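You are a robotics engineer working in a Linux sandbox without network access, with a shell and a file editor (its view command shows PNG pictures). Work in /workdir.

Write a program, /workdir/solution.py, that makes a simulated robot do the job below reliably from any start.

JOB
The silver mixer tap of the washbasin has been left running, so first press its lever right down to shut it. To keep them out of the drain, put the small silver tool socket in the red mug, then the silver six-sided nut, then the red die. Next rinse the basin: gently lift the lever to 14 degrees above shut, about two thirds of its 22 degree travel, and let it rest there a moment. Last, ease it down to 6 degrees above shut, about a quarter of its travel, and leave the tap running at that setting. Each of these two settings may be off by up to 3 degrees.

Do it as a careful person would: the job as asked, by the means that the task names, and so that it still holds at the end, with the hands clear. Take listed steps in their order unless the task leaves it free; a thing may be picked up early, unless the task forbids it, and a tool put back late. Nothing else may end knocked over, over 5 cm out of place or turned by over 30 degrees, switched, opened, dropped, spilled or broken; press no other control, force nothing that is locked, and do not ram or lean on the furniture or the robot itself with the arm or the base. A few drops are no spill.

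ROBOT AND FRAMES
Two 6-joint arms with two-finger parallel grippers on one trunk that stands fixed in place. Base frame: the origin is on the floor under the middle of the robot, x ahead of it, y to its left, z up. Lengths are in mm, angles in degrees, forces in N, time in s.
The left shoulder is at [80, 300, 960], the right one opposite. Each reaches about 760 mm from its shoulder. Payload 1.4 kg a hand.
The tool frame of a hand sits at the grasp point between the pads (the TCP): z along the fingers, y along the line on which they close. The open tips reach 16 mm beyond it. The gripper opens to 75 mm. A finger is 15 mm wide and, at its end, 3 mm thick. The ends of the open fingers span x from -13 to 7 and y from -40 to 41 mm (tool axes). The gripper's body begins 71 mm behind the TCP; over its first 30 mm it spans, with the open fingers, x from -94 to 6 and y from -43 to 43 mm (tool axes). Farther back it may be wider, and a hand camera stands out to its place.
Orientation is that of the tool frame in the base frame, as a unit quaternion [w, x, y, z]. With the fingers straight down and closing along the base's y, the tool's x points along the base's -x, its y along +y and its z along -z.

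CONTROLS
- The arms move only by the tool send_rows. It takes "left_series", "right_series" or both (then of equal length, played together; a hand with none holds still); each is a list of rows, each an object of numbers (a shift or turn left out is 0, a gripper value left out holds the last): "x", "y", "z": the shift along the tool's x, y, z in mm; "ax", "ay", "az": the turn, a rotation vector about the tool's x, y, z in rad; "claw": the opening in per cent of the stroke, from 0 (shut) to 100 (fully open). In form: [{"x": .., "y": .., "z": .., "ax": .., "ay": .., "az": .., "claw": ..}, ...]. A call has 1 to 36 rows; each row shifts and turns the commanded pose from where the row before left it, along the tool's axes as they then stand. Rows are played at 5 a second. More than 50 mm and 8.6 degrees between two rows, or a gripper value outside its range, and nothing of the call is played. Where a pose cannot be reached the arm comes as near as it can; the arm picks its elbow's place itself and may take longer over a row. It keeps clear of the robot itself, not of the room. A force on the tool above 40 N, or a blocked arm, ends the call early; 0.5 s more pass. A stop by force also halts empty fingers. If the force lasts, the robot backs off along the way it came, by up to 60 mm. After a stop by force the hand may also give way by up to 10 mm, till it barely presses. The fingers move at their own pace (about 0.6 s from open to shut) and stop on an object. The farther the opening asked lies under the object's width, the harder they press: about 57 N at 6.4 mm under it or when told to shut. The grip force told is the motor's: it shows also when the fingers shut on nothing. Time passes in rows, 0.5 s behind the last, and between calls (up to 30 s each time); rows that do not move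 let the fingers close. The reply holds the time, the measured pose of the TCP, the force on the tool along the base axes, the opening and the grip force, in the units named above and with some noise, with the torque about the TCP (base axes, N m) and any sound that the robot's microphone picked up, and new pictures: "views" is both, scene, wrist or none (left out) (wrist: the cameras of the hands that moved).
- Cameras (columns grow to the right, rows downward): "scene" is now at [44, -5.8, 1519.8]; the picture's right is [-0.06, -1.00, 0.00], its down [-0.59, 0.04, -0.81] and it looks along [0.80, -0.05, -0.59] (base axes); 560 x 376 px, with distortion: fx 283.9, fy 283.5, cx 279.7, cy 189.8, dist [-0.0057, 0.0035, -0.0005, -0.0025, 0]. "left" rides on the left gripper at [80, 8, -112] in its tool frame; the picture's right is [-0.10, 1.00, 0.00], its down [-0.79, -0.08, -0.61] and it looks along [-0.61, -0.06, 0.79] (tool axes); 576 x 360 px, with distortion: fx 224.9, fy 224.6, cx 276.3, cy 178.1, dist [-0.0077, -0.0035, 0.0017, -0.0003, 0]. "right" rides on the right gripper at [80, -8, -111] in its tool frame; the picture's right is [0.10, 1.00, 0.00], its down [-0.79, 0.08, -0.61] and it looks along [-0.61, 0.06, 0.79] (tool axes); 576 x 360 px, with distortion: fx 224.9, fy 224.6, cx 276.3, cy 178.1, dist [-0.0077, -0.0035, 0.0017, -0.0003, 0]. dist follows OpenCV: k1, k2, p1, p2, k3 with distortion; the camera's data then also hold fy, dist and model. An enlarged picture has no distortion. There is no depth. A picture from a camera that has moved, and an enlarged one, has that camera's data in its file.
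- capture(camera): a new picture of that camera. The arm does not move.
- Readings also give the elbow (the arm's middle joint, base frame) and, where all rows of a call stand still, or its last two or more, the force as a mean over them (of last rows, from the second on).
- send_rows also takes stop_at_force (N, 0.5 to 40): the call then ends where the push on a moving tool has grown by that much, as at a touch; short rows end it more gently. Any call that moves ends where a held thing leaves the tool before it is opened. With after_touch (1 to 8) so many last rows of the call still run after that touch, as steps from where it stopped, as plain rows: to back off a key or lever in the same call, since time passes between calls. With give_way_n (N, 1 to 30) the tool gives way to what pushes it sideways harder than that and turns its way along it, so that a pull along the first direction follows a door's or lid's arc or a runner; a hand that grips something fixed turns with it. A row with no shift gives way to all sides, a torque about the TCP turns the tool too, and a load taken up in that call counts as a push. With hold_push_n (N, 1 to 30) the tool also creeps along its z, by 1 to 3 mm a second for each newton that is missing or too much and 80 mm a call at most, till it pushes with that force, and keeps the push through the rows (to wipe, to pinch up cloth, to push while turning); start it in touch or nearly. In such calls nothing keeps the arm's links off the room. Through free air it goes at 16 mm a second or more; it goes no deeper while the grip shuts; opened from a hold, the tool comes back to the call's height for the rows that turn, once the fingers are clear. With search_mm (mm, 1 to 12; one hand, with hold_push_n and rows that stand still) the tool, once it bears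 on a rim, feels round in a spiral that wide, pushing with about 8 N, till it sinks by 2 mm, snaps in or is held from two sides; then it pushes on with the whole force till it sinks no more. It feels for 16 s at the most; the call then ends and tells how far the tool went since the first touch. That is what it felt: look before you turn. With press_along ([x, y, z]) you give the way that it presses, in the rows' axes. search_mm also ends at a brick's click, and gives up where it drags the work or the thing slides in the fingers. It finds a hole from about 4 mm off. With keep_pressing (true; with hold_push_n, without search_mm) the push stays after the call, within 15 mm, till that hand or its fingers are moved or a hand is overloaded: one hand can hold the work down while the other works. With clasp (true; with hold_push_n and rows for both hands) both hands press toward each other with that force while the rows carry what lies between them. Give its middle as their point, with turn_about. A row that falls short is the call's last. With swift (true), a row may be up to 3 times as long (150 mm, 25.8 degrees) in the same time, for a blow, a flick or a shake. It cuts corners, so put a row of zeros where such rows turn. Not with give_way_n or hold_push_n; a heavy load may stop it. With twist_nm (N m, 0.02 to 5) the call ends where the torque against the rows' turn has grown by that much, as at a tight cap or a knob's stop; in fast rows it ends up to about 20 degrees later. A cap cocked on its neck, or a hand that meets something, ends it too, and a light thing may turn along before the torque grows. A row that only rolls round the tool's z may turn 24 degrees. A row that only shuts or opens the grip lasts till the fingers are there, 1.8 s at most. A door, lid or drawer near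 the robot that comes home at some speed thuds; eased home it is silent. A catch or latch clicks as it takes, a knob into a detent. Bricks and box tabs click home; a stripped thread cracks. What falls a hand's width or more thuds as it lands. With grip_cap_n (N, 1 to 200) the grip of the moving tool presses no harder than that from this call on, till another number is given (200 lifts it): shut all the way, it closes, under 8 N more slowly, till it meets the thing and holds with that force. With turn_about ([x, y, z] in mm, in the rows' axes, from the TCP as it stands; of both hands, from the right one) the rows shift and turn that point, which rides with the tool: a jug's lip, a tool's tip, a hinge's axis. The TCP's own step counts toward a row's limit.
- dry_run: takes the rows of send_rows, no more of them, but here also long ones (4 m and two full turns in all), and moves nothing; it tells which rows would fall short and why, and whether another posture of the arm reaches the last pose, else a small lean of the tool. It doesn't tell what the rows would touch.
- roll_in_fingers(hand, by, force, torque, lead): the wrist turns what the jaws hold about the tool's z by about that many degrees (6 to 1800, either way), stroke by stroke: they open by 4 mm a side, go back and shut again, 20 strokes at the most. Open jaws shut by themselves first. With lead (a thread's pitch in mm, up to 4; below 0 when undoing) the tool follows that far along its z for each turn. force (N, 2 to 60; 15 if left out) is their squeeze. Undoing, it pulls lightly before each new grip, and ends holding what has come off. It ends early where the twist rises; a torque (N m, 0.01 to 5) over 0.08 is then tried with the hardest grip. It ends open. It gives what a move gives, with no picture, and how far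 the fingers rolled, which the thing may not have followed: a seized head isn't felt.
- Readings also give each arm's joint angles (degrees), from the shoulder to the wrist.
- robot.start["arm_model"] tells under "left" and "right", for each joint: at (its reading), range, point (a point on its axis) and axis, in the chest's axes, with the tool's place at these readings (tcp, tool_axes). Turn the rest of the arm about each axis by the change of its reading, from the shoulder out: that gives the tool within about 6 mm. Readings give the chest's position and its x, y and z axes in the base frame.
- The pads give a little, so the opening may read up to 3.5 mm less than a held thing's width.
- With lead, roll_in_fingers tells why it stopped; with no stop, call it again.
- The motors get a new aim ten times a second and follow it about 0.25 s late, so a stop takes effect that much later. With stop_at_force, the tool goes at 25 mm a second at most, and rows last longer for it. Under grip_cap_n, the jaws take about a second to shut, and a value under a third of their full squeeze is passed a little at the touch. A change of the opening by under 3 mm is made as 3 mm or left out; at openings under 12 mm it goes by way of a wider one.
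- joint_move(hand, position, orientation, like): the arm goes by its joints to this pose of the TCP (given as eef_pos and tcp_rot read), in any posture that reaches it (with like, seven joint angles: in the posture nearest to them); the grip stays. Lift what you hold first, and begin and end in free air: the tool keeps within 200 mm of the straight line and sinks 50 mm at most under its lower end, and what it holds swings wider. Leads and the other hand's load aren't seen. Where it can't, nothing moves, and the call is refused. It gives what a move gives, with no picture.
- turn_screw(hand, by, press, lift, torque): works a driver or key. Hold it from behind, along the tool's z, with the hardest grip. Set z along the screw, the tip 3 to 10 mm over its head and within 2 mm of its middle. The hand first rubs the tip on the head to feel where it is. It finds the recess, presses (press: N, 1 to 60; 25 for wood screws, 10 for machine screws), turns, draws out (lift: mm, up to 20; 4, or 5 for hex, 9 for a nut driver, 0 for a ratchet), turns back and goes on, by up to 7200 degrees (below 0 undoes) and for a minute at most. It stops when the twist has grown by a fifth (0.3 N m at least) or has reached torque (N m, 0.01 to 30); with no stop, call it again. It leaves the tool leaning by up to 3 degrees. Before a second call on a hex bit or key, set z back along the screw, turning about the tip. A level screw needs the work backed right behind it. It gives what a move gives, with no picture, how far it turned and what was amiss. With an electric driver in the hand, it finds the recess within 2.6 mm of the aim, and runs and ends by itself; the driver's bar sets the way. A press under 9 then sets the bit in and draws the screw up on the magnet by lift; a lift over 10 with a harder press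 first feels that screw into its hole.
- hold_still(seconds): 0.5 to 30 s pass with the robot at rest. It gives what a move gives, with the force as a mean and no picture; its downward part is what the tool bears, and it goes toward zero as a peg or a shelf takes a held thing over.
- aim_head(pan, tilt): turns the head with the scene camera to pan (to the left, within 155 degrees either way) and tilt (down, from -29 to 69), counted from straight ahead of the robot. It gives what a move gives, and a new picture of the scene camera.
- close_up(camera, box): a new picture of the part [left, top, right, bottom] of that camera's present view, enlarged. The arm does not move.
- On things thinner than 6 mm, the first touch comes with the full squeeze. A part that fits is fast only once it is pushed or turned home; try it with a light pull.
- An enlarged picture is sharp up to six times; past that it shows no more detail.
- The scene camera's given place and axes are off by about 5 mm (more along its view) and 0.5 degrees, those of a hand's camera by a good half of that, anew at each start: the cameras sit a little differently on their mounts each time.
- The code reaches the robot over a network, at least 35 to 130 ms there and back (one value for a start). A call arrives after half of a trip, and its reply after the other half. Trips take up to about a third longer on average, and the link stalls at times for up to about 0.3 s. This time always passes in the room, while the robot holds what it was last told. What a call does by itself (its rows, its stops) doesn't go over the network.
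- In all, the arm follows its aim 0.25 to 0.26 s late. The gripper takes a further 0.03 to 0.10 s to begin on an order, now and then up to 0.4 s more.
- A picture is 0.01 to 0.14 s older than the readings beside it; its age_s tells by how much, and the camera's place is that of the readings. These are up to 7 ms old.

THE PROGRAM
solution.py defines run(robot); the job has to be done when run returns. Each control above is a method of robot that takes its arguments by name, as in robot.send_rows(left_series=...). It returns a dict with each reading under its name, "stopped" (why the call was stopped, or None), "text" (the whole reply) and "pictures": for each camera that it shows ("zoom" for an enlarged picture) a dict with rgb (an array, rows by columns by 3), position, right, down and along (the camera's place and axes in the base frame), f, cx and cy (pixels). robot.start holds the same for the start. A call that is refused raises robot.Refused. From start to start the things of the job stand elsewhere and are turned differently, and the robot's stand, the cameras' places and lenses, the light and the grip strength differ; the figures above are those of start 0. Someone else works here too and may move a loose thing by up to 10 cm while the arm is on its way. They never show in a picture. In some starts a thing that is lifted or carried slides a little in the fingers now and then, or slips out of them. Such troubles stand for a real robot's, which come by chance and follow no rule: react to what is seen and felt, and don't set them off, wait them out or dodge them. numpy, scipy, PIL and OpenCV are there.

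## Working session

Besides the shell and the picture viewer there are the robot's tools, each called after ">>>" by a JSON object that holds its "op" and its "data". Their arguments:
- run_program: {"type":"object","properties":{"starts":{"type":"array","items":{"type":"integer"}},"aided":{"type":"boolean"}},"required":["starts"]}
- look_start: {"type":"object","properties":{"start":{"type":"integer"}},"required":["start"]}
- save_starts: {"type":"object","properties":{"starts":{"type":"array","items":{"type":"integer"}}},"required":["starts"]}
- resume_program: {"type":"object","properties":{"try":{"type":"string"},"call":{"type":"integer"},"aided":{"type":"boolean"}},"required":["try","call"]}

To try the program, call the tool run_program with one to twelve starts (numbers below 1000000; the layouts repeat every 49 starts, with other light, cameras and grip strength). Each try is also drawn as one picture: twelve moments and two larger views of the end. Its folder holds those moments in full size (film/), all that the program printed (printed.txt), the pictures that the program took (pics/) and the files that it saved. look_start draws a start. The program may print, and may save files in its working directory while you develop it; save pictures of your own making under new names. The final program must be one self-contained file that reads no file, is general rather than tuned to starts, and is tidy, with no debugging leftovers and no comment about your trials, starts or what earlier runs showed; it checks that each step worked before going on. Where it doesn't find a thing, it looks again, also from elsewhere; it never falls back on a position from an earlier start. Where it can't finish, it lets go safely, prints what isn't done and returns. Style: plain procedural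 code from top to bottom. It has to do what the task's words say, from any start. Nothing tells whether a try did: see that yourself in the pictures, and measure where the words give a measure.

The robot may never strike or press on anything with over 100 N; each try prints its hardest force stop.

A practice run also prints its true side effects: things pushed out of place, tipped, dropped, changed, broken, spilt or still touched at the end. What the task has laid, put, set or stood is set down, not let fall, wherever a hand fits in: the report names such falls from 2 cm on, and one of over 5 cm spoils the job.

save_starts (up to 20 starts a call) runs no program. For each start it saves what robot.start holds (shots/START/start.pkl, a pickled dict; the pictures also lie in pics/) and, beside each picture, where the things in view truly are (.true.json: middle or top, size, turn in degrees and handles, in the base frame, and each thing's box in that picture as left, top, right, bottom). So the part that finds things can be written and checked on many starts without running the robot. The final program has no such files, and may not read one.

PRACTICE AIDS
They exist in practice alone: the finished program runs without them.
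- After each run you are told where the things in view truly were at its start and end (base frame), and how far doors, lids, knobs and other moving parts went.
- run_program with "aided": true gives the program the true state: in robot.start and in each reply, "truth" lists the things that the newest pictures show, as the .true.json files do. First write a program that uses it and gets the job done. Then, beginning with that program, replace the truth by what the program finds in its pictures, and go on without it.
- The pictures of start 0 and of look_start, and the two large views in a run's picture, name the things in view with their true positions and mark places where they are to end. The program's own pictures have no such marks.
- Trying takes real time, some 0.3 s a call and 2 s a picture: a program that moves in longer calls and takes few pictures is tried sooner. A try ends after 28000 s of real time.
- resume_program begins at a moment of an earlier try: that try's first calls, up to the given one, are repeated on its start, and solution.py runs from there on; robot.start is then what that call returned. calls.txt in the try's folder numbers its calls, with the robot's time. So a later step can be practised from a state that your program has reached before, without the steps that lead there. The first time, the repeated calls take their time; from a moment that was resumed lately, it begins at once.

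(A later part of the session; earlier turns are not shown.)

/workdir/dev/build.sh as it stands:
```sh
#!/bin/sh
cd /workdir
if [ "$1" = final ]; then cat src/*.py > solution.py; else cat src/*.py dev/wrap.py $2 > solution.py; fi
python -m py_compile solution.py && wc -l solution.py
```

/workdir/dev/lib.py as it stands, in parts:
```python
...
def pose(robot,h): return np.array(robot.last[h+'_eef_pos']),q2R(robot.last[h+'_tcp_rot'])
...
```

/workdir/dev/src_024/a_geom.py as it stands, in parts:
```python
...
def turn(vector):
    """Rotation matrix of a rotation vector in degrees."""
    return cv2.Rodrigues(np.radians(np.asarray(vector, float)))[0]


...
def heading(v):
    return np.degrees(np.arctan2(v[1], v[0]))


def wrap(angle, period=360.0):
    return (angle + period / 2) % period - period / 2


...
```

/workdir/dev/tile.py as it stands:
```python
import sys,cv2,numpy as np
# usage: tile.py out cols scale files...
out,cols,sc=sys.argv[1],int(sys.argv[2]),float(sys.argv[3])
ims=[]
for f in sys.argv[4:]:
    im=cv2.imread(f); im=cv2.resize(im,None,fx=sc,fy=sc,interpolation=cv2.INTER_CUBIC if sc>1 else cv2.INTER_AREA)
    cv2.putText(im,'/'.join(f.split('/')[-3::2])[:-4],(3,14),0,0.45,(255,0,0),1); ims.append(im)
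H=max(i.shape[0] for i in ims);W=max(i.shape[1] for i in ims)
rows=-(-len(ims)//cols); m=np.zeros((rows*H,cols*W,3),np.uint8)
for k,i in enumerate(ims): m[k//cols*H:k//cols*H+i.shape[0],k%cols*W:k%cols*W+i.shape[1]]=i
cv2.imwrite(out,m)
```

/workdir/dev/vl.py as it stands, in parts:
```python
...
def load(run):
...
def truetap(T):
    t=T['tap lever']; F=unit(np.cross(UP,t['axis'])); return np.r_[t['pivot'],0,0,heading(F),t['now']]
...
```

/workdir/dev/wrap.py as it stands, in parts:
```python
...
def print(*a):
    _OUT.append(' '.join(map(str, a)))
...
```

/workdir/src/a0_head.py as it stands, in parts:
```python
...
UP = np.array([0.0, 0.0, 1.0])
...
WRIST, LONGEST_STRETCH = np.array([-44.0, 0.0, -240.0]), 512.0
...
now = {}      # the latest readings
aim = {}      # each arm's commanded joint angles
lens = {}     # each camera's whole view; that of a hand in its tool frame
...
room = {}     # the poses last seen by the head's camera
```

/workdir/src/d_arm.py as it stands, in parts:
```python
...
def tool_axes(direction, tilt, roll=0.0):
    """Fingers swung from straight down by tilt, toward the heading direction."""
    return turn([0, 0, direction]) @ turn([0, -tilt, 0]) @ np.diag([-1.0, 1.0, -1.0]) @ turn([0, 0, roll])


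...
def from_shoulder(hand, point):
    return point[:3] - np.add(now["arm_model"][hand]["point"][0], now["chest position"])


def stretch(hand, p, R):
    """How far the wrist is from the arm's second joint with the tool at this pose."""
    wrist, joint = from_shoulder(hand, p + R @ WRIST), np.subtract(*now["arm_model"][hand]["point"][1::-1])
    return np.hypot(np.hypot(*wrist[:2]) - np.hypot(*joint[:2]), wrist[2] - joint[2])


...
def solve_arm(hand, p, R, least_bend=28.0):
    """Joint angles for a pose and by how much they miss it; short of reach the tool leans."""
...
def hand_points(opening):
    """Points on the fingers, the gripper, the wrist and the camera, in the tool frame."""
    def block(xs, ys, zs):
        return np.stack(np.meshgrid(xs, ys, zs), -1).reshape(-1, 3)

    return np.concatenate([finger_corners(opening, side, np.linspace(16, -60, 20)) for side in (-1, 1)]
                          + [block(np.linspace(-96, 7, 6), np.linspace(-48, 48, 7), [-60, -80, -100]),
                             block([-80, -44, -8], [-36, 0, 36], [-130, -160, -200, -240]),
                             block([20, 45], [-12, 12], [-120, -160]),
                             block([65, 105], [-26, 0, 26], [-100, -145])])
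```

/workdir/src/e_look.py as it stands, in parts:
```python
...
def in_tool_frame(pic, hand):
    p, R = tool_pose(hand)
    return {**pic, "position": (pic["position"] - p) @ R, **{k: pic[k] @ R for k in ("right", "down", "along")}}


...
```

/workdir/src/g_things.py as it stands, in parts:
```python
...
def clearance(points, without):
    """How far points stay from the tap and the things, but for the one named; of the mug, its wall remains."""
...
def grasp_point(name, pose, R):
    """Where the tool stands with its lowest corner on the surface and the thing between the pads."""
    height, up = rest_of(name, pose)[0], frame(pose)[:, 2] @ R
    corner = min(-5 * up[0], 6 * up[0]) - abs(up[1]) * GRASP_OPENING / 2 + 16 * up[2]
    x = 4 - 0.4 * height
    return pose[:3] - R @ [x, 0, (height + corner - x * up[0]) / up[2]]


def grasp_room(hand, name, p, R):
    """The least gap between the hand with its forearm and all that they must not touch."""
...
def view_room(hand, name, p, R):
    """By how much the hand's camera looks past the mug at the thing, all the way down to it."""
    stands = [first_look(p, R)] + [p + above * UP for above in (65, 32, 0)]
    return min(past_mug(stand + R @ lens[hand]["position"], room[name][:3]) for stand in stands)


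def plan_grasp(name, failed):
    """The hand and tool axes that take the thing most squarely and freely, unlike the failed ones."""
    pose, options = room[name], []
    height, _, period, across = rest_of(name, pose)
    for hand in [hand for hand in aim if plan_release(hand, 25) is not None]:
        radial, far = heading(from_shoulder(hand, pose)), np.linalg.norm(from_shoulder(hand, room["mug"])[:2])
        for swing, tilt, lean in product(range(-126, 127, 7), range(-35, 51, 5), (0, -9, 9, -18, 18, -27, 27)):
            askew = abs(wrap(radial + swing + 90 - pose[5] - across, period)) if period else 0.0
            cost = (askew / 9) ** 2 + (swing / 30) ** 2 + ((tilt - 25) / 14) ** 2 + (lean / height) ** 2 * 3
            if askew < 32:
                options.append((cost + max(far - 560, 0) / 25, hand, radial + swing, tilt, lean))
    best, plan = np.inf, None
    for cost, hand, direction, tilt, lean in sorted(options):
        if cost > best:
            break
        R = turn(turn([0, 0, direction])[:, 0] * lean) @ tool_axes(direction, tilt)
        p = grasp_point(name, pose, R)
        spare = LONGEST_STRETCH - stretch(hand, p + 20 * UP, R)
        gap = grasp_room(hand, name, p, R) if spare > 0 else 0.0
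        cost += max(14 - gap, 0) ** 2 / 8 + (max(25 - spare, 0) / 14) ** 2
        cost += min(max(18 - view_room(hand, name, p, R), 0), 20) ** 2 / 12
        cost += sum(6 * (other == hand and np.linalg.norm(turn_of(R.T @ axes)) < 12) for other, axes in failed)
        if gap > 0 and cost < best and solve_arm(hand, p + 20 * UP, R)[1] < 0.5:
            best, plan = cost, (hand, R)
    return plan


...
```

```bash
cd /workdir && cat > dev/g35.py <<'E'
exec(open('/workdir/dev/vl.py').read())
L=pickle.load(open('/workdir/runs/031_start35/log.pkl','rb'))
T={}
for n,k,o in L[::-1]: T.update({t['name']:t for t in o.get('truth',[])})
for n,k,o in L[:104]: now.update(o)
for h in ('left','right'):
    aim[h]=np.array(now[h+'_joint angles'])
st=dict(now); now.update(L[0][2])
for h in aim: lens[h]=in_tool_frame(now['pictures'][h],h)
now.update(st)
room['tap']=truetap(T); room['mug']=np.array([555.3,88.6,945,0,0,85,0]); room['die']=np.array([624,121,858,0,0,-41,0.])
name='die'; pose=room[name]; hand='left'; radial=heading(from_shoulder(hand,pose)); out=[]
for swing,tilt,lean in product(range(-126,127,7),range(-35,61,5),(0,-9,9,-18,18,-27,27)):
    direction=radial+swing
    R = turn(turn([0, 0, direction])[:, 0] * lean) @ tool_axes(direction, tilt)
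    p = grasp_point(name, pose, R); spare = LONGEST_STRETCH - stretch(hand, p + 20 * UP, R)
    if spare>0:
        gap=grasp_room(hand,name,p,R)
        if gap>0: out.append((round(gap),swing,tilt,lean,round(spare),round(view_room(hand,name,p,R)),round(abs(wrap(direction+90-pose[5],90))),round(solve_arm(hand,p+20*UP,R)[1],1)))
print('gap swing tilt lean spare view askew miss')
for o in sorted(out)[::-1][:40]: print(o)
h,R=plan_grasp('die',[]); print(wrap(heading(R[:,1])-90-radial),np.degrees(np.arccos(-R[2,2])),np.degrees(np.arcsin(R[2,1])),grasp_room(h,name,grasp_point(name,pose,R),R))
E
python dev/g35.py; cd runs/031_start35; python ../../dev/tile.py ../../dev/t.png 3 0.7 dbg_105.jpg dbg_110.jpg dbg_115.jpg dbg_133.jpg dbg_138.jpg dbg_140.jpg
```

```text
gap swing tilt lean spare view askew miss
(6, 42, 15, -27, 9, -5, 25, np.float64(0.0))
(5, 49, 10, -27, 2, -8, 18, np.float64(0.0))
(4, 35, 20, -27, 18, -7, 32, np.float64(0.0))
(4, -7, 35, -27, 7, 0, 16, np.float64(0.0))
(3, 28, 20, -27, 7, -5, 39, np.float64(0.0))
(2, -7, 40, -27, 30, -3, 16, np.float64(0.0))
(0, 98, -35, -27, 13, 8, 31, np.float64(0.0))
(0, -14, 40, -27, 12, 6, 9, np.float64(0.0))
-14.0 46.95672138465434 -26.99999999999999 0.0657775362063937
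```

View /workdir/dev/t.png

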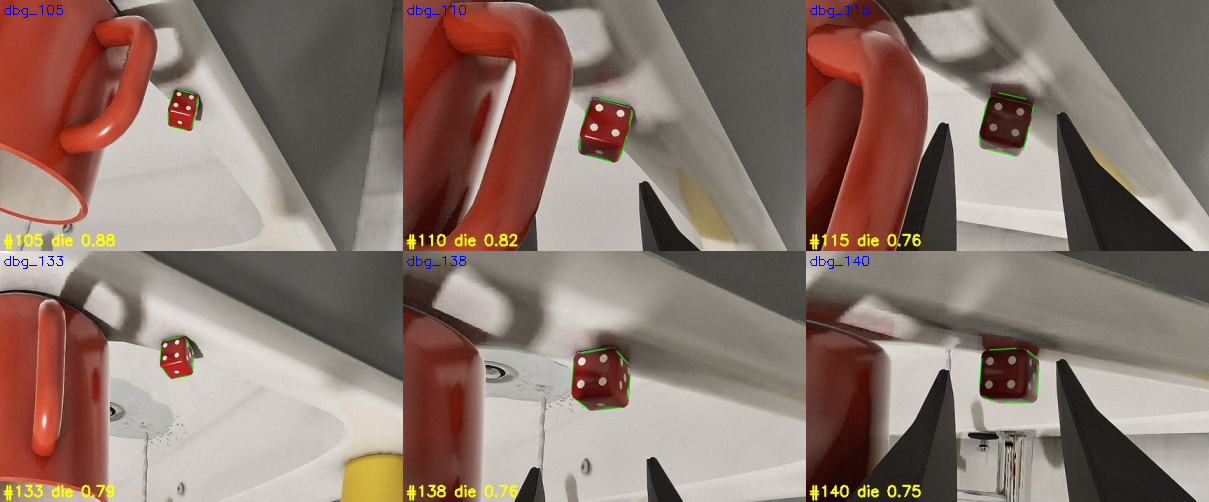

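```bash
cd /workdir && sed -n '1,/^name=/p' dev/g35.py > dev/g35b.py && cat >> dev/g35b.py <<'E'
pts=hand_points(34)
for swing,tilt,lean in ((-14,35,-18),(-42,45,-9),(-56,45,-9),(-70,45,-18),(-70,30,-27),(-56,30,-18),(-28,25,-9),(-42,20,-18)):
    direction=radial+swing
    R = turn(turn([0, 0, direction])[:, 0] * lean) @ tool_axes(direction, tilt); p = grasp_point(name, pose, R)
    g=np.array([clearance((p+R@q)[None],name) for q in pts]); i=np.argsort(g)[:4]
    print(swing,tilt,lean,'spare',round(LONGEST_STRETCH - stretch(hand, p + 20 * UP, R)),'view',round(view_room(hand,name,p,R)),[(pts[k].round().tolist(),round(g[k])) for k in i], 'fingers',g[:240].min().round())
E
python dev/g35b.py; ls runs/031_start35/film
```

```text
-14 35 -18 spare 0 view 4 [([7.0, -48.0, -60.0], -2), ([6.0, -45.0, -60.0], 1), ([6.0, -43.0, -56.0], 1), ([6.0, -42.0, -52.0], 1)] fingers 1.0
-42 45 -9 spare -2 view 31 [([7.0, -48.0, -60.0], -5), ([6.0, -45.0, -60.0], -5), ([6.0, -43.0, -56.0], -2), ([6.0, -42.0, -52.0], 2)] fingers -5.0
-56 45 -9 spare -37 view 37 [([7.0, -48.0, -60.0], 1), ([6.0, -45.0, -60.0], 4), ([6.0, -43.0, -56.0], 5), ([6.0, -42.0, -52.0], 7)] fingers 4.0
-70 45 -18 spare -104 view 37 [([-5.0, -20.0, 16.0], 20), ([-2.0, -20.0, 16.0], 20), ([-9.0, -21.0, 12.0], 21), ([-4.0, -21.0, 12.0], 21)] fingers 20.0
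-70 30 -27 spare -159 view 37 [([-5.0, -20.0, 16.0], 21), ([-2.0, -20.0, 16.0], 22), ([-9.0, -21.0, 12.0], 22), ([-4.0, -21.0, 12.0], 23)] fingers 21.0
-56 30 -18 spare -102 view 37 [([7.0, -48.0, -60.0], 18), ([-2.0, -20.0, 16.0], 18), ([-5.0, -20.0, 16.0], 18), ([6.0, -20.0, 16.0], 18)] fingers 18.0
-28 25 -9 spare -47 view 20 [([7.0, -48.0, -60.0], -3), ([-14.0, -48.0, -60.0], -3), ([6.0, -45.0, -60.0], 0), ([6.0, -43.0, -56.0], 0)] fingers -0.0
-42 20 -18 spare -106 view 37 [([-14.0, -48.0, -60.0], 15), ([6.0, -20.0, 16.0], 17), ([6.0, -21.0, 12.0], 17), ([6.0, -21.0, 8.0], 18)] fingers 17.0
00_0s.png
01_11s.png
02_19s.png
03_30s.png
04_48s.png
05_58s.png
06_77s.png
07_88s.png
08_114s.png
09_127s.png
10_152s.png
11_167s.png
```

```bash
cd /workdir && grep -c "pick_up ==> True" runs/02[234]*/trace.txt | awk -F: '{s+=$2} END {print s}'; grep -B1 "pick_up ==> False" runs/02[234]*/trace.txt | cut -c1-150; grep -h plan_grasp runs/02[234]*/trace.txt | awk '{print $4,$5,$7,$9,$11,$13}' | sort -k6 -n | head -12; python - <<'E'
p='/workdir/src/g_things.py'; s=open(p).read()
s=s.replace('''        gap = grasp_room(hand, name, p, R) if spare > 0 else 0.0
''','''        if spare < 0:
            continue
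        gap = grasp_room(hand, name, p, R)
''').replace('if gap > 0 and cost < best','if gap > -3 and cost < best')
open(p,'w').write(s)
p='/workdir/src/d_arm.py'; s=open(p).read()
s=s.replace('np.linspace(-48, 48, 7), [-60, -80, -100]','np.linspace(-45, 45, 7), [-68, -85, -102]')
open(p,'w').write(s)
E
python dev/g35.py | tail -12
```

```text
79
runs/023_start62/trace.txt-#63 t75 thing_from_hand nut None in tool None w 34.3 s0.15 [0.2s]
runs/023_start62/trace.txt:#63 t75 pick_up ==> False [0.2s]
die left 28 51 9 8
die left 28 51 9 10
die right 42 45 0 10
die right 42 45 0 10
nut left 35 30 0 10
socket left -28 30 0 10
die left 49 45 0 11
die right 0 40 0 11
die right 56 40 0 11
nut left 28 40 0 11
nut left 42 40 0 11
nut left 42 40 0 11
(3, 35, 20, -27, 18, -7, 32, np.float64(0.0))
(3, 28, 20, -27, 7, -5, 39, np.float64(0.0))
(3, -7, 35, -27, 7, 0, 16, np.float64(0.0))
(1, 126, -35, 0, 15, 32, 31, np.float64(4.0))
(1, 14, 25, -27, 5, -4, 37, np.float64(0.0))
(1, 0, 35, -27, 23, -7, 23, np.float64(0.0))
(1, -14, 35, -18, 0, 4, 9, np.float64(0.0))
(0, 98, -35, -27, 13, 8, 31, np.float64(0.0))
(0, 49, 15, -27, 18, -13, 18, np.float64(0.0))
(0, 42, 20, -27, 27, -9, 25, np.float64(0.0))
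(0, -14, 40, -27, 12, 6, 9, np.float64(0.0))
-35.0 50.58937287818652 -9.0 -2.473682924726149
```

```bash
cd /workdir && dev/build.sh dev && rm -f runs/022_*/log.pkl && ls runs | sed 's/.*start//' | sort -n | uniq | tr '\n' ' '; cat dev/sum.py
```

```text
1296 solution.py
0 1 2 3 4 5 6 7 8 9 10 11 12 13 14 15 16 17 18 19 20 21 22 23 24 25 26 27 28 29 30 31 32 33 34 35 36 37 38 39 49 50 51 52 53 54 55 56 57 58 59 60 61 62 63 64 65 66 67 68 70 72 74 78 84 104 106 107 111 113 116 118 120 122 124 125 126 import sys,re,glob,pickle,numpy as np
np.set_printoptions(precision=1,suppress=True,linewidth=200)
for r in sorted(glob.glob(f'/workdir/runs/{sys.argv[1]}*'),key=lambda s:(s.split('_')[0],int(s.split('start')[1]))):
    tr=open(r+'/trace.txt').read().split('\n'); L=pickle.load(open(r+'/log.pkl','rb'))
    g=np.array([[float(x) for x in m.groups()] for l in tr for m in [re.search(r'angle_by_gap fit (\S+) gap (\S+) true ([-\d.]+)',l)] if m])
    msg=r.split('/')[-1]
    if len(g): e=(g[:,0]+g[:,1])/2-g[:,2]; msg+=f' angle err [{e.min():.1f},{e.max():.1f}]'
    T={}; lev=[]; moved=[]; hold=[]
    for i,(n,k,o) in enumerate(L):
        for t in o.get('truth',[]):
            if t['name'] in('mug','socket','nut','dice') and t['name'] in T:
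                d=np.subtract(t['centre'],T[t['name']]['centre'])
                if t['name']=='mug' and np.abs(d).max()>0 or t['centre'][2]<868 and T[t['name']]['centre'][2]<868 and np.abs(d).max()>3: moved.append(f"#{i} {t['name']} {d}")
            T[t['name']]=t
        if n=='hold_still': hold.append(T.get('tap lever',{}).get('now'))
    s=[float(m[1]) for l in tr if 'tap_from_hand' in l for m in [re.search(r' s(\d\.\d+)',l)] if m]
    rel=[re.search(r'in tool (\[.*?\])',tr[i-1]) for i,l in enumerate(tr) if ' grip ' in l and 'thing_from_hand' in tr[i-1] and 'mug' not in tr[i-1]]
    print(msg,'hold',hold,'end',T.get('tap lever',{}).get('now'),'min tap score',min(s,default=0),'calls',len(L),tr[-2][:60]); print('   G/rel',' '.join(re.sub(r'\s+',' ',m[1]) for m in rel if m)); 
    if moved: print('   moved',moved)
```

>>> {"op": "run_program", "data": {"starts": [133,182,231,86,81,79,80,82,83,85], "aided": true}}

```text
start 133: the program ran to its end; ended at 257 s after 229 calls; force stops 0; side effects: none; picture: runs/032_start133/film.png
truly, at the start (base frame, mm): tap lever middle [838.0, -275.0, 1001.0], turned to 20.0 degrees (shut 0.0, open 22.0); socket middle [508.0, -67.0, 863.0], turned 55.0 degrees; mug middle [557.0, 108.0, 898.0], turned 85.0 degrees; nut middle [502.0, -23.0, 854.0], turned 104.0 degrees; dice middle [624.0, 121.0, 858.0], turned -41.0 degrees
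truly, at the end (base frame, mm): tap lever middle [835.0, -275.0, 998.0], turned to 7.4 degrees (shut 0.0, open 22.0); socket middle [544.0, 88.0, 869.0], turned 89.0 degrees; mug middle [554.0, 107.0, 898.0], turned 89.0 degrees; nut middle [552.0, 69.0, 860.0], turned -19.0 degrees; guest towel middle [455.0, -710.0, 1114.0], its own corners [[381.0, -714.0, 987.0], [539.0, -733.0, 993.0], [522.0, -704.0, 991.0], [364.0, -691.0, 1000.0]], 7% lying open
truly, parts that move: tap lever turns from 0 (shut) to 22 (open) degrees: 20 at the start, -0 to 20 on the way, 7.4 at the end; soap dispenser pump slides from 0 (shut) to 13 (open) mm: -0 at the start, -0 to -0 on the way, -0 at the end; left vanity unit door turns from 0 (shut) to 108 (open) degrees: 0 at the start, 0 to 0 on the way, 0 at the end
The job is done.

start 182: the program ran to its end; ended at 247 s after 228 calls; force stops 0; side effects: none; picture: runs/032_start182/film.png
truly, at the start (base frame, mm): tap lever middle [838.0, -275.0, 1001.0], turned to 20.0 degrees (shut 0.0, open 22.0); socket middle [508.0, -67.0, 863.0], turned 55.0 degrees; mug middle [557.0, 108.0, 898.0], turned 85.0 degrees; nut middle [502.0, -23.0, 854.0], turned 104.0 degrees; dice middle [624.0, 121.0, 858.0], turned -41.0 degrees
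truly, at the end (base frame, mm): tap lever middle [834.0, -275.0, 997.0], turned to 5.2 degrees (shut 0.0, open 22.0); socket middle [556.0, 74.0, 864.0], turned 16.0 degrees; mug middle [553.0, 107.0, 898.0], turned 89.0 degrees; nut middle [570.0, 91.0, 860.0], turned -118.0 degrees; guest towel middle [455.0, -710.0, 1114.0], its own corners [[381.0, -714.0, 987.0], [539.0, -733.0, 993.0], [522.0, -704.0, 991.0], [364.0, -691.0, 1000.0]], 7% lying open
truly, parts that move: tap lever turns from 0 (shut) to 22 (open) degrees: 20 at the start, -0 to 20 on the way, 5.2 at the end; soap dispenser pump slides from 0 (shut) to 13 (open) mm: -0 at the start, -0 to -0 on the way, -0 at the end; left vanity unit door turns from 0 (shut) to 108 (open) degrees: 0 at the start, 0 to 0 on the way, 0 at the end
The job is done.

start 231: the program ran to its end; ended at 265 s after 235 calls; force stops 0; side effects: none; picture: runs/032_start231/film.png
truly, at the start (base frame, mm): tap lever middle [838.0, -275.0, 1001.0], turned to 20.0 degrees (shut 0.0, open 22.0); socket middle [508.0, -67.0, 863.0], turned 55.0 degrees; mug middle [557.0, 108.0, 898.0], turned 85.0 degrees; nut middle [502.0, -23.0, 854.0], turned 104.0 degrees; dice middle [624.0, 121.0, 858.0], turned -41.0 degrees
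truly, at the end (base frame, mm): tap lever middle [835.0, -275.0, 997.0], turned to 5.3 degrees (shut 0.0, open 22.0); socket middle [536.0, 92.0, 864.0], turned -164.0 degrees; mug middle [553.0, 108.0, 898.0], turned 90.0 degrees; nut middle [565.0, 88.0, 860.0], turned 98.0 degrees; guest towel middle [455.0, -710.0, 1114.0], its own corners [[381.0, -714.0, 987.0], [539.0, -733.0, 993.0], [522.0, -704.0, 991.0], [364.0, -691.0, 1000.0]], 7% lying open
truly, parts that move: tap lever turns from 0 (shut) to 22 (open) degrees: 20 at the start, -0 to 20 on the way, 5.3 at the end; soap dispenser pump slides from 0 (shut) to 13 (open) mm: -0 at the start, -0 to -0 on the way, -0 at the end; left vanity unit door turns from 0 (shut) to 108 (open) degrees: 0 at the start, 0 to 0 on the way, 0 at the end
The job is done.

start 86: the program ran to its end; ended at 225 s after 196 calls; force stops 0; side effects: none; picture: runs/032_start86/film.png
truly, at the start (base frame, mm): tap lever middle [546.0, -669.0, 1001.0], turned to 20.0 degrees (shut 0.0, open 22.0); socket middle [396.0, -299.0, 863.0], turned -133.0 degrees; mug middle [534.0, -194.0, 898.0], turned 50.0 degrees; nut middle [426.0, -278.0, 854.0], turned -130.0 degrees; dice middle [467.0, -245.0, 858.0], turned 157.0 degrees; plug middle [496.0, -756.0, 863.0], turned -130.0 degrees; soap dispenser middle [360.0, -916.0, 918.0], turned -150.0 degrees; soap dispenser pump middle [368.0, -911.0, 1008.0], slid to -0.0 (shut 0.0, open 13.0); right vanity unit door middle [155.0, -600.0, 461.0], turned to 0.0 degrees (shut 0.0, open 108.0)
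truly, at the end (base frame, mm): tap lever middle [544.0, -666.0, 997.0], turned to 6.1 degrees (shut 0.0, open 22.0); mug middle [534.0, -194.0, 898.0], turned 50.0 degrees; plug middle [496.0, -756.0, 863.0], turned -130.0 degrees; guest towel middle [-16.0, -806.0, 1114.0], its own corners [[-79.0, -768.0, 987.0], [40.0, -873.0, 993.0], [42.0, -840.0, 991.0], [-80.0, -739.0, 1000.0]], 7% lying open; soap dispenser pump middle [368.0, -911.0, 1008.0], slid to -0.0 (shut 0.0, open 13.0); soap dispenser middle [360.0, -916.0, 918.0], turned -150.0 degrees
truly, parts that move: tap lever turns from 0 (shut) to 22 (open) degrees: 20 at the start, -0 to 20 on the way, 6.1 at the end; soap dispenser pump slides from 0 (shut) to 13 (open) mm: -0 at the start, -0 to -0 on the way, -0 at the end; right vanity unit door turns from 0 (shut) to 108 (open) degrees: 0 at the start, 0 to 0 on the way, 0 at the end; left vanity unit door turns from 0 (shut) to 108 (open) degrees: 0 at the start, 0 to 0 on the way, 0 at the end
The job is done.

start 81: the program ran to its end; ended at 226 s after 195 calls; force stops 0; side effects: none; picture: runs/032_start81/film.png
truly, at the start (base frame, mm): tap lever middle [603.0, -590.0, 1001.0], turned to 20.0 degrees (shut 0.0, open 22.0); socket middle [467.0, -213.0, 863.0], turned 144.0 degrees; mug middle [622.0, -115.0, 898.0], turned 47.0 degrees; nut middle [444.0, -246.0, 854.0], turned -179.0 degrees; dice middle [507.0, -197.0, 858.0], turned -131.0 degrees; toothbrush middle [824.0, -390.0, 948.0], turned -109.0 degrees; plastic cup middle [832.0, -367.0, 900.0], turned -133.0 degrees; left vanity unit door middle [486.0, -210.0, 461.0], turned to 0.0 degrees (shut 0.0, open 108.0); toothbrush middle [841.0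, -344.0, 948.0], turned 75.0 degrees
truly, at the end (base frame, mm): tap lever middle [600.0, -588.0, 997.0], turned to 5.7 degrees (shut 0.0, open 22.0); mug middle [623.0, -115.0, 898.0], turned 47.0 degrees; guest towel middle [32.0, -690.0, 1114.0], its own corners [[-28.0, -648.0, 987.0], [84.0, -761.0, 993.0], [88.0, -727.0, 991.0], [-27.0, -619.0, 1000.0]], 7% lying open; soap dispenser pump middle [409.0, -820.0, 1008.0], slid to -0.0 (shut 0.0, open 13.0); soap dispenser middle [400.0, -825.0, 918.0], turned -153.0 degrees; plug middle [546.0, -674.0, 863.0], turned -133.0 degrees
truly, parts that move: tap lever turns from 0 (shut) to 22 (open) degrees: 20 at the start, -0 to 20 on the way, 5.7 at the end; left vanity unit door turns from 0 (shut) to 108 (open) degrees: 0 at the start, 0 to 0 on the way, 0 at the end; soap dispenser pump slides from 0 (shut) to 13 (open) mm: -0 at the start, -0 to -0 on the way, -0 at the end
The job is done.

start 79: the program ran to its end; ended at 237 s after 196 calls; force stops 0; side effects: none; picture: runs/032_start79/film.png
truly, at the start (base frame, mm): tap lever middle [826.0, -279.0, 1001.0], turned to 20.0 degrees (shut 0.0, open 22.0); socket middle [486.0, -136.0, 863.0], turned -130.0 degrees; mug middle [533.0, 95.0, 898.0], turned 87.0 degrees; nut middle [496.0, -37.0, 854.0], turned -93.0 degrees; dice middle [487.0, -2.0, 858.0], turned -6.0 degrees; plug middle [837.0, -379.0, 863.0], turned -93.0 degrees
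truly, at the end (base frame, mm): tap lever middle [823.0, -279.0, 998.0], turned to 7.3 degrees (shut 0.0, open 22.0); mug middle [533.0, 95.0, 898.0], turned 87.0 degrees; nut middle [528.0, 57.0, 864.0], turned -156.0 degrees; dice middle [513.0, 81.0, 869.0], turned -138.0 degrees; guest towel middle [456.0, -725.0, 1114.0], its own corners [[383.0, -731.0, 987.0], [541.0, -745.0, 993.0], [523.0, -717.0, 991.0], [365.0, -709.0, 1000.0]], 7% lying open
truly, parts that move: tap lever turns from 0 (shut) to 22 (open) degrees: 20 at the start, -0 to 20 on the way, 7.3 at the end; soap dispenser pump slides from 0 (shut) to 13 (open) mm: -0 at the start, -0 to -0 on the way, -0 at the end; left vanity unit door turns from 0 (shut) to 108 (open) degrees: 0 at the start, 0 to 0 on the way, 0 at the end
The job is done.

start 80: the program ran to its end; ended at 217 s after 193 calls; force stops 0; side effects: none; picture: runs/032_start80/film.png
truly, at the start (base frame, mm): tap lever middle [785.0, -301.0, 1001.0], turned to 20.0 degrees (shut 0.0, open 22.0); socket middle [451.0, -122.0, 863.0], turned 159.0 degrees; mug middle [517.0, 91.0, 898.0], turned 83.0 degrees; nut middle [457.0, -45.0, 854.0], turned 138.0 degrees; dice middle [484.0, 4.0, 858.0], turned -137.0 degrees; plug middle [790.0, -402.0, 863.0], turned -97.0 degrees
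truly, at the end (base frame, mm): tap lever middle [781.0, -301.0, 998.0], turned to 6.5 degrees (shut 0.0, open 22.0); mug middle [516.0, 92.0, 898.0], turned 83.0 degrees; nut middle [510.0, 79.0, 864.0], turned -118.0 degrees; dice middle [532.0, 88.0, 864.0], turned -141.0 degrees; guest towel middle [386.0, -722.0, 1114.0], its own corners [[313.0, -724.0, 987.0], [470.0, -748.0, 993.0], [454.0, -718.0, 991.0], [297.0, -700.0, 1000.0]], 7% lying open
truly, parts that move: tap lever turns from 0 (shut) to 22 (open) degrees: 20 at the start, -0 to 20 on the way, 6.5 at the end; soap dispenser pump slides from 0 (shut) to 13 (open) mm: -0 at the start, -0 to -0 on the way, -0 at the end; left vanity unit door turns from 0 (shut) to 108 (open) degrees: 0 at the start, 0 to 0 on the way, 0 at the end
The job is done.

start 82: the program ran to its end; ended at 218 s after 196 calls; force stops 0; side effects: none; picture: runs/032_start82/film.png
truly, at the start (base frame, mm): tap lever middle [847.0, -206.0, 1001.0], turned to 20.0 degrees (shut 0.0, open 22.0); socket middle [509.0, -10.0, 863.0], turned -91.0 degrees; mug middle [542.0, 158.0, 898.0], turned 89.0 degrees; nut middle [498.0, 37.0, 854.0], turned 140.0 degrees; dice middle [515.0, 77.0, 858.0], turned -111.0 degrees; guest towel middle [492.0, -664.0, 1114.0], its own corners [[419.0, -673.0, 987.0], [578.0, -681.0, 993.0], [559.0, -654.0, 991.0], [400.0, -651.0, 1000.0]], 7% lying open; right vanity unit door middle [498.0, -396.0, 461.0], turned to 0.0 degrees (shut 0.0, open 108.0)
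truly, at the end (base frame, mm): tap lever middle [844.0, -206.0, 998.0], turned to 6.8 degrees (shut 0.0, open 22.0); socket middle [561.0, 140.0, 864.0], turned 9.0 degrees; mug middle [541.0, 158.0, 898.0], turned 89.0 degrees; nut middle [535.0, 136.0, 864.0], turned -111.0 degrees; dice middle [540.0, 153.0, 864.0], turned -111.0 degrees; guest towel middle [492.0, -664.0, 1114.0], its own corners [[419.0, -673.0, 987.0], [578.0, -681.0, 993.0], [559.0, -654.0, 991.0], [400.0, -651.0, 1000.0]], 7% lying open
truly, parts that move: tap lever turns from 0 (shut) to 22 (open) degrees: 20 at the start, -0 to 20 on the way, 6.8 at the end; right vanity unit door turns from 0 (shut) to 108 (open) degrees: 0 at the start, 0 to 0 on the way, 0 at the end; soap dispenser pump slides from 0 (shut) to 13 (open) mm: -0 at the start, -0 to -0 on the way, -0 at the end; left vanity unit door turns from 0 (shut) to 108 (open) degrees: 0 at the start, 0 to 0 on the way, 0 at the end
The job is done.

start 83: the program ran to its end; ended at 234 s after 202 calls; force stops 0; side effects: none; picture: runs/032_start83/film.png
truly, at the start (base frame, mm): tap lever middle [810.0, -294.0, 1001.0], turned to 20.0 degrees (shut 0.0, open 22.0); socket middle [464.0, -124.0, 863.0], turned 81.0 degrees; mug middle [528.0, 88.0, 898.0], turned 85.0 degrees; nut middle [474.0, -72.0, 854.0], turned -174.0 degrees; dice middle [484.0, -21.0, 858.0], turned -12.0 degrees; plug middle [819.0, -395.0, 863.0], turned -95.0 degrees
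truly, at the end (base frame, mm): tap lever middle [807.0, -294.0, 997.0], turned to 5.8 degrees (shut 0.0, open 22.0); mug middle [528.0, 88.0, 898.0], turned 85.0 degrees; dice middle [507.0, 81.0, 864.0], turned 19.0 degrees; guest towel middle [428.0, -729.0, 1114.0], its own corners [[355.0, -734.0, 987.0], [513.0, -752.0, 993.0], [495.0, -723.0, 991.0], [337.0, -711.0, 1000.0]], 7% lying open
truly, parts that move: tap lever turns from 0 (shut) to 22 (open) degrees: 20 at the start, -0 to 20 on the way, 5.8 at the end; soap dispenser pump slides from 0 (shut) to 13 (open) mm: -0 at the start, -0 to -0 on the way, -0 at the end; left vanity unit door turns from 0 (shut) to 108 (open) degrees: 0 at the start, 0 to 0 on the way, 0 at the end
The job is done.

start 85: the program ran to its end; ended at 228 s after 199 calls; force stops 0; side effects: none; picture: runs/032_start85/film.png
truly, at the start (base frame, mm): tap lever middle [858.0, -123.0, 1001.0], turned to 20.0 degrees (shut 0.0, open 22.0); socket middle [512.0, -33.0, 863.0], turned -3.0 degrees; mug middle [547.0, 236.0, 898.0], turned 90.0 degrees; nut middle [517.0, 102.0, 854.0], turned -90.0 degrees; dice middle [510.0, 149.0, 858.0], turned 179.0 degrees; right vanity unit door middle [513.0, -320.0, 461.0], turned to 0.0 degrees (shut 0.0, open 108.0)
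truly, at the end (base frame, mm): tap lever middle [855.0, -123.0, 997.0], turned to 6.1 degrees (shut 0.0, open 22.0); socket middle [557.0, 222.0, 864.0], turned 72.0 degrees; mug middle [546.0, 236.0, 898.0], turned 90.0 degrees; nut middle [544.0, 194.0, 860.0], turned -96.0 degrees; guest towel middle [512.0, -587.0, 1114.0], its own corners [[439.0, -598.0, 987.0], [598.0, -603.0, 993.0], [579.0, -576.0, 991.0], [420.0, -577.0, 1000.0]], 7% lying open
truly, parts that move: tap lever turns from 0 (shut) to 22 (open) degrees: 20 at the start, -0 to 20 on the way, 6.1 at the end; right vanity unit door turns from 0 (shut) to 108 (open) degrees: 0 at the start, 0 to 0 on the way, 0 at the end; soap dispenser pump slides from 0 (shut) to 13 (open) mm: -0 at the start, -0 to -0 on the way, -0 at the end; left vanity unit door turns from 0 (shut) to 108 (open) degrees: 0 at the start, 0 to 0 on the way, 0 at the end
The job is done.
```

```bash
cd /workdir && python dev/sum.py 032 | cut -c1-230; cp -r src dev/src_032
```

```text
032_start79 angle err [-0.5,0.5] hold [13.6] end 7.3 min tap score 0.42 calls 197 The job is done.
   G/rel [-1. 2.6 7.9] [ 4.7 -0.2 10.9] [ 1.9 1.8 10.2]
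032_start80 angle err [-0.7,0.2] hold [12.8] end 6.5 min tap score 0.45 calls 194 The job is done.
   G/rel [0.8 1.9 7.3] [ 3.4 -0.2 12. ] [-1.9 0. 12.3]
   moved ['#63 mug [-1.  1.  0.]', '#84 nut [-7. -6.  0.]']
032_start81 angle err [-0.6,1.7] hold [14.7] end 5.7 min tap score 0.45 calls 196 The job is done.
   G/rel [-2. -0.2 7.8] [ 1.6 -0.5 13.2] [ 0. -0.7 10.7]
   moved ['#65 mug [1. 0. 0.]', '#86 nut [0. 6. 0.]']
032_start82 angle err [-0.5,1.8] hold [13.1] end 6.8 min tap score 0.45 calls 197 The job is done.
   G/rel [-3.4 -0.8 9. ] [ 1.6 0.4 14.3] [ 2.1 -1.5 9.3]
   moved ['#66 mug [-1.  0.  0.]']
032_start83 angle err [-0.6,0.8] hold [12.4] end 5.8 min tap score 0.47 calls 203 The job is done.
   G/rel [0.1 1.6 5.3] [ 4.3 -0.7 12.3] [ 3. -0.3 9. ]
032_start85 angle err [-1.5,1.6] hold [12.7] end 6.1 min tap score 0.44 calls 200 The job is done.
   G/rel [-4.6 1.3 7. ] [-2.2 2.6 12.2] [-0.7 -0.5 18.1]
   moved ['#67 mug [-1.  0.  0.]']
032_start86 angle err [-0.7,0.4] hold [13.2] end 6.1 min tap score 0.5 calls 197 The job is done.
   G/rel [0.4 0.3 4.7] [-1.1 0.2 13.8] [0.6 2. 8.9]
   moved ['#89 nut [7. 1. 0.]']
032_start133 angle err [-0.6,1.4] hold [13.3] end 7.4 min tap score 0.48 calls 230 The job is done.
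   G/rel [ 0.4 -1.3 5.4] [ 1.3 -1.3 14.4] [ 1.9 -3.1 12.5]
   moved ['#103 nut [5. 5. 0.]', '#139 mug [ 0. -1.  0.]', '#141 mug [-1.  0.  0.]', '#143 mug [-1.  0.  0.]', '#144 mug [-1.  0.  0.]']
032_start182 angle err [-0.6,0.8] hold [12.8] end 5.2 min tap score 0.43 calls 229 The job is done.
   G/rel [ 0.1 -1. 5.4] [ 0.9 -1.7 14.7] [ 4.5 -2.2 23. ]
   moved ['#102 nut [4. 4. 1.]', '#138 mug [ 0. -1.  0.]', '#143 mug [-3.  0.  0.]', '#146 mug [-1.  0.  0.]']
032_start231 angle err [-0.7,0.5] hold [12.6] end 5.3 min tap score 0.48 calls 236 The job is done.
   G/rel [-3.6 -0.3 10.7] [ 2.1 -1.3 14.3] [ 2.6 -2.9 21.9]
   moved ['#141 mug [-1. -1.  0.]', '#143 mug [-1.  1.  0.]', '#144 mug [-2.  0.  0.]']
```

```bash
cd /workdir && for s in 182 231 85; do grep -E "thing_from_hand die|plan_grasp die|grip left 0|grip right 0" runs/032_start$s/trace.txt | tail -9 | sed 's/  */ /g' | cut -c1-150; done; f=""; for s in 182 231 85; do for i in $(grep "thing_from_hand die" runs/032_start$s/trace.txt | tail -2 | sed 's/#\([0-9]*\) .*/\1/'); do f="$f runs/032_start$s/dbg_$(printf %03d $i).jpg"; done; done; python dev/tile.py dev/t.png 2 0.9 $f
```

```text
#65 t78 grip left 0 -> 15.0 53.3 N at [509. -64.6 860.6] [0.0s]
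#102 t115 grip left 0 -> 15.2 52.9 N at [500.9 -12.5 862.4] [0.0s]
#132 t143 plan_grasp die left swing -21 tilt 41 lean -9 gap -2 [1.0s]
#134 t147 thing_from_hand die [ 2.1 -0.7 -12.2 -0.1 0.2 52.2 0. ] in tool [ 24.1 6.8 166.9] w 34.5 s0.91 [0.2s]
#137 t150 thing_from_hand die [ 7.7 -1.1 -7.6 1.2 -0.3 54.9 0. ] in tool [40.6 14.8 63.7] w 34.5 s0.88 [0.2s]
#139 t152 thing_from_hand die [ 8.9 -2.4 -7.6 0.7 0.6 53.7 0. ] in tool [21.3 4.5 40.4] w 34.5 s0.85 [0.2s]
#141 t154 thing_from_hand die [ 9.1 -5.7 -8.5 0.2 0.8 53.2 0. ] in tool [20.1 -4.9 22.1] w 34.5 s0.75 [0.2s]
#144 t157 thing_from_hand die [ 11.4 -9. -10.6 0.8 2. 54.7 0. ] in tool [ 4.5 -2.2 23. ] w 34.3 s0.75 [0.2s]
#145 t160 grip left 0 -> 14.8 52.9 N at [619.8 128. 867.2] [0.0s]
#65 t81 grip left 0 -> 15.0 52.7 N at [507. -57.6 861.1] [0.0s]
#103 t120 grip left 0 -> 15.0 53.3 N at [501. -15.1 862.5] [0.0s]
#133 t151 plan_grasp die left swing -21 tilt 41 lean -9 gap -2 [0.9s]
#135 t155 thing_from_hand die [ -5.5 -2.9 -12.1 -0.2 0.2 52.3 0. ] in tool [ 27.5 -0.6 165.2] w 34.4 s0.89 [0.2s]
#138 t158 thing_from_hand die [-1. -1.1 -7.2 1.3 -0.4 55.3 0. ] in tool [42.4 13.9 60.9] w 34.2 s0.85 [0.2s]
#140 t160 thing_from_hand die [-0. -2.8 -7.6 0.9 0.5 53.8 0. ] in tool [22.5 3.6 40. ] w 34.4 s0.85 [0.2s]
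#142 t162 thing_from_hand die [-0.5 -4.5 -7.8 -0.1 0.6 52.3 0. ] in tool [13.1 -4.1 17.1] w 34.4 s0.75 [0.2s]
#145 t166 thing_from_hand die [ 2. -7.4 -10.4 0.5 1.8 54.9 0. ] in tool [ 2.6 -2.9 21.9] w 34.2 s0.74 [0.2s]
#146 t168 grip left 0 -> 14.7 52.8 N at [618.9 129.9 864.9] [0.0s]
#58 t76 grip left 0 -> 15.4 54.0 N at [504.8 -34.3 876.7] [0.0s]
#88 t110 grip left 0 -> 15.1 54.0 N at [509.8 101. 870.3] [0.0s]
#108 t124 plan_grasp die left swing 14 tilt 46 lean 9 gap 14 [0.3s]
#110 t131 thing_from_hand die [ -9.6 -15.1 7.4 0. -0.1 3.2 0. ] in tool [ 22.3 -17.8 147. ] w 34.2 s0.89 [0.2s]
#113 t134 thing_from_hand die [ -9.9 -10.9 6.6 0.7 0.5 4.5 0. ] in tool [43.8 -6.4 59.1] w 34.2 s0.89 [0.2s]
#115 t136 thing_from_hand die [-12.2 -9.3 7.1 -0.5 -0.1 3.8 0. ] in tool [20.9 -4.4 32. ] w 34.2 s0.85 [0.2s]
#117 t138 thing_from_hand die [-9.2 -9.2 3.6 -1.2 2.2 5.4 0. ] in tool [-0.7 -0.5 18.1] w 33.9 s0.79 [0.2s]
#118 t140 grip left 0 -> 15.1 53.9 N at [496.8 143.6 873.5] [0.0s]
```

View /workdir/dev/t.png

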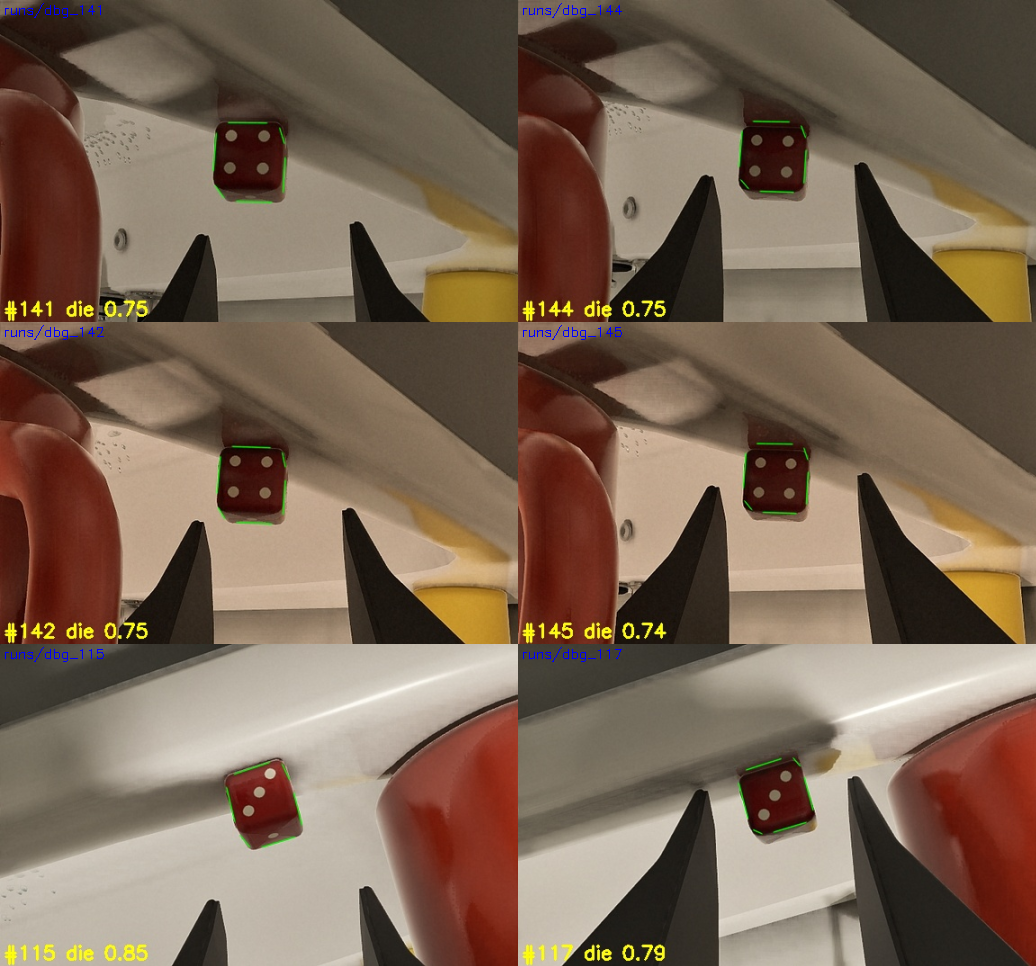

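```bash
cd /workdir && sed -n '1,/^name=/p' dev/g35.py > dev/g35c.py && cat >> dev/g35c.py <<'E'
for swing,tilt,lean in product(range(-70,10,3),range(15,58,3),range(-30,12,3)):
    direction=radial+swing
    R = turn(turn([0, 0, direction])[:, 0] * lean) @ tool_axes(direction, tilt)
    p = grasp_point(name, pose, R); spare = LONGEST_STRETCH - stretch(hand, p + 20 * UP, R)
    if 25>spare>-14:
        gap=grasp_room(hand,name,p,R)
        if gap>-3: out.append((round(gap,1),swing,tilt,lean,round(spare),round(view_room(hand,name,p,R)),round(abs(wrap(direction+90-pose[5],90))),round(solve_arm(hand,p,R,5)[0][3])))
print('gap swing tilt lean spare view askew q4')
for o in [o for o in sorted(out)[::-1] if o[5]>8][:14]: print([float(x) for x in o])
print()
for o in [o for o in sorted(out)[::-1] if o[5]>8 and o[4]>=0][:8]: print([float(x) for x in o])
for s in (133,182,231):
    L=pickle.load(open(f'/workdir/runs/032_start{s}/log.pkl','rb'))
    print(s,[(i,t['tilt'],t['yaw']) for i,(n,k,o) in enumerate(L) for t in o.get('truth',[]) if t['name']=='mug' and 132<i<150])
E
python dev/g35c.py; grep "plan_grasp die" runs/032_start133/trace.txt
```

```text
gap swing tilt lean spare view askew q4
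[6.6, -43.0, 57.0, -27.0, -14.0, 31.0, 20.0, 33.0]
[6.3, -40.0, 57.0, -30.0, -9.0, 28.0, 17.0, 40.0]
[5.6, -61.0, 57.0, -3.0, -12.0, 37.0, 38.0, 30.0]
[5.3, -16.0, 36.0, -27.0, -11.0, 11.0, 7.0, 26.0]
[5.2, -31.0, 48.0, -30.0, -11.0, 23.0, 8.0, 33.0]
[5.0, -58.0, 57.0, -6.0, -11.0, 37.0, 35.0, 32.0]
[4.8, -64.0, 57.0, 0.0, -13.0, 37.0, 41.0, 28.0]
[4.6, -49.0, 57.0, -18.0, -14.0, 37.0, 26.0, 30.0]
[4.5, -34.0, 51.0, -30.0, -9.0, 24.0, 11.0, 36.0]
[4.4, -37.0, 54.0, -30.0, -9.0, 26.0, 14.0, 38.0]
[4.4, -37.0, 51.0, -27.0, -13.0, 27.0, 14.0, 30.0]
[4.1, -28.0, 45.0, -30.0, -13.0, 21.0, 5.0, 28.0]
[4.0, -40.0, 54.0, -27.0, -13.0, 29.0, 17.0, 32.0]
[3.9, -31.0, 51.0, -30.0, 1.0, 21.0, 8.0, 47.0]

[3.9, -31.0, 51.0, -30.0, 1.0, 21.0, 8.0, 47.0]
[2.7, -37.0, 57.0, -30.0, 2.0, 25.0, 14.0, 50.0]
[2.1, -16.0, 39.0, -27.0, 2.0, 9.0, 7.0, 43.0]
[1.7, -34.0, 54.0, -30.0, 2.0, 23.0, 11.0, 49.0]
[1.6, -31.0, 54.0, -30.0, 13.0, 19.0, 8.0, 56.0]
[0.4, -28.0, 51.0, -30.0, 11.0, 17.0, 5.0, 54.0]
[0.2, -31.0, 51.0, -27.0, 7.0, 20.0, 8.0, 51.0]
[0.2, -58.0, 57.0, 0.0, 6.0, 37.0, 35.0, 50.0]
133 [(133, 0, 85.0), (134, 0, 85.0), (135, 0, 85.0), (136, 0, 85.0), (137, 0, 85.0), (138, 0, 85.0), (139, 0, 85.0), (140, 0, 85.0), (141, 0, 86.0), (142, 0, 86.0), (143, 0, 88.0), (144, 0, 88.0), (145, 0, 88.0), (146, 0, 88.0), (147, 0, 89.0), (148, 0, 89.0), (149, 0, 89.0)]
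182 [(133, 0, 85.0), (134, 0, 85.0), (135, 0, 85.0), (136, 0, 85.0), (137, 0, 85.0), (138, 0, 85.0), (139, 0, 85.0), (140, 0, 84.0), (141, 0, 84.0), (142, 0, 85.0), (143, 0, 87.0), (144, 0, 87.0), (145, 0, 88.0), (146, 0, 89.0), (147, 0, 89.0), (148, 0, 89.0), (149, 0, 89.0)]
231 [(133, 0, 85.0), (134, 0, 85.0), (135, 0, 85.0), (136, 0, 85.0), (137, 0, 85.0), (138, 0, 85.0), (139, 0, 85.0), (140, 0, 85.0), (141, 0, 85.0), (142, 0, 85.0), (143, 0, 88.0), (144, 0, 90.0), (145, 0, 90.0), (146, 0, 90.0), (147, 0, 90.0), (148, 0, 90.0), (149, 0, 90.0)]
#133 t149 plan_grasp die left swing -21 tilt 41 lean -9 gap -1 [1.0s]
```

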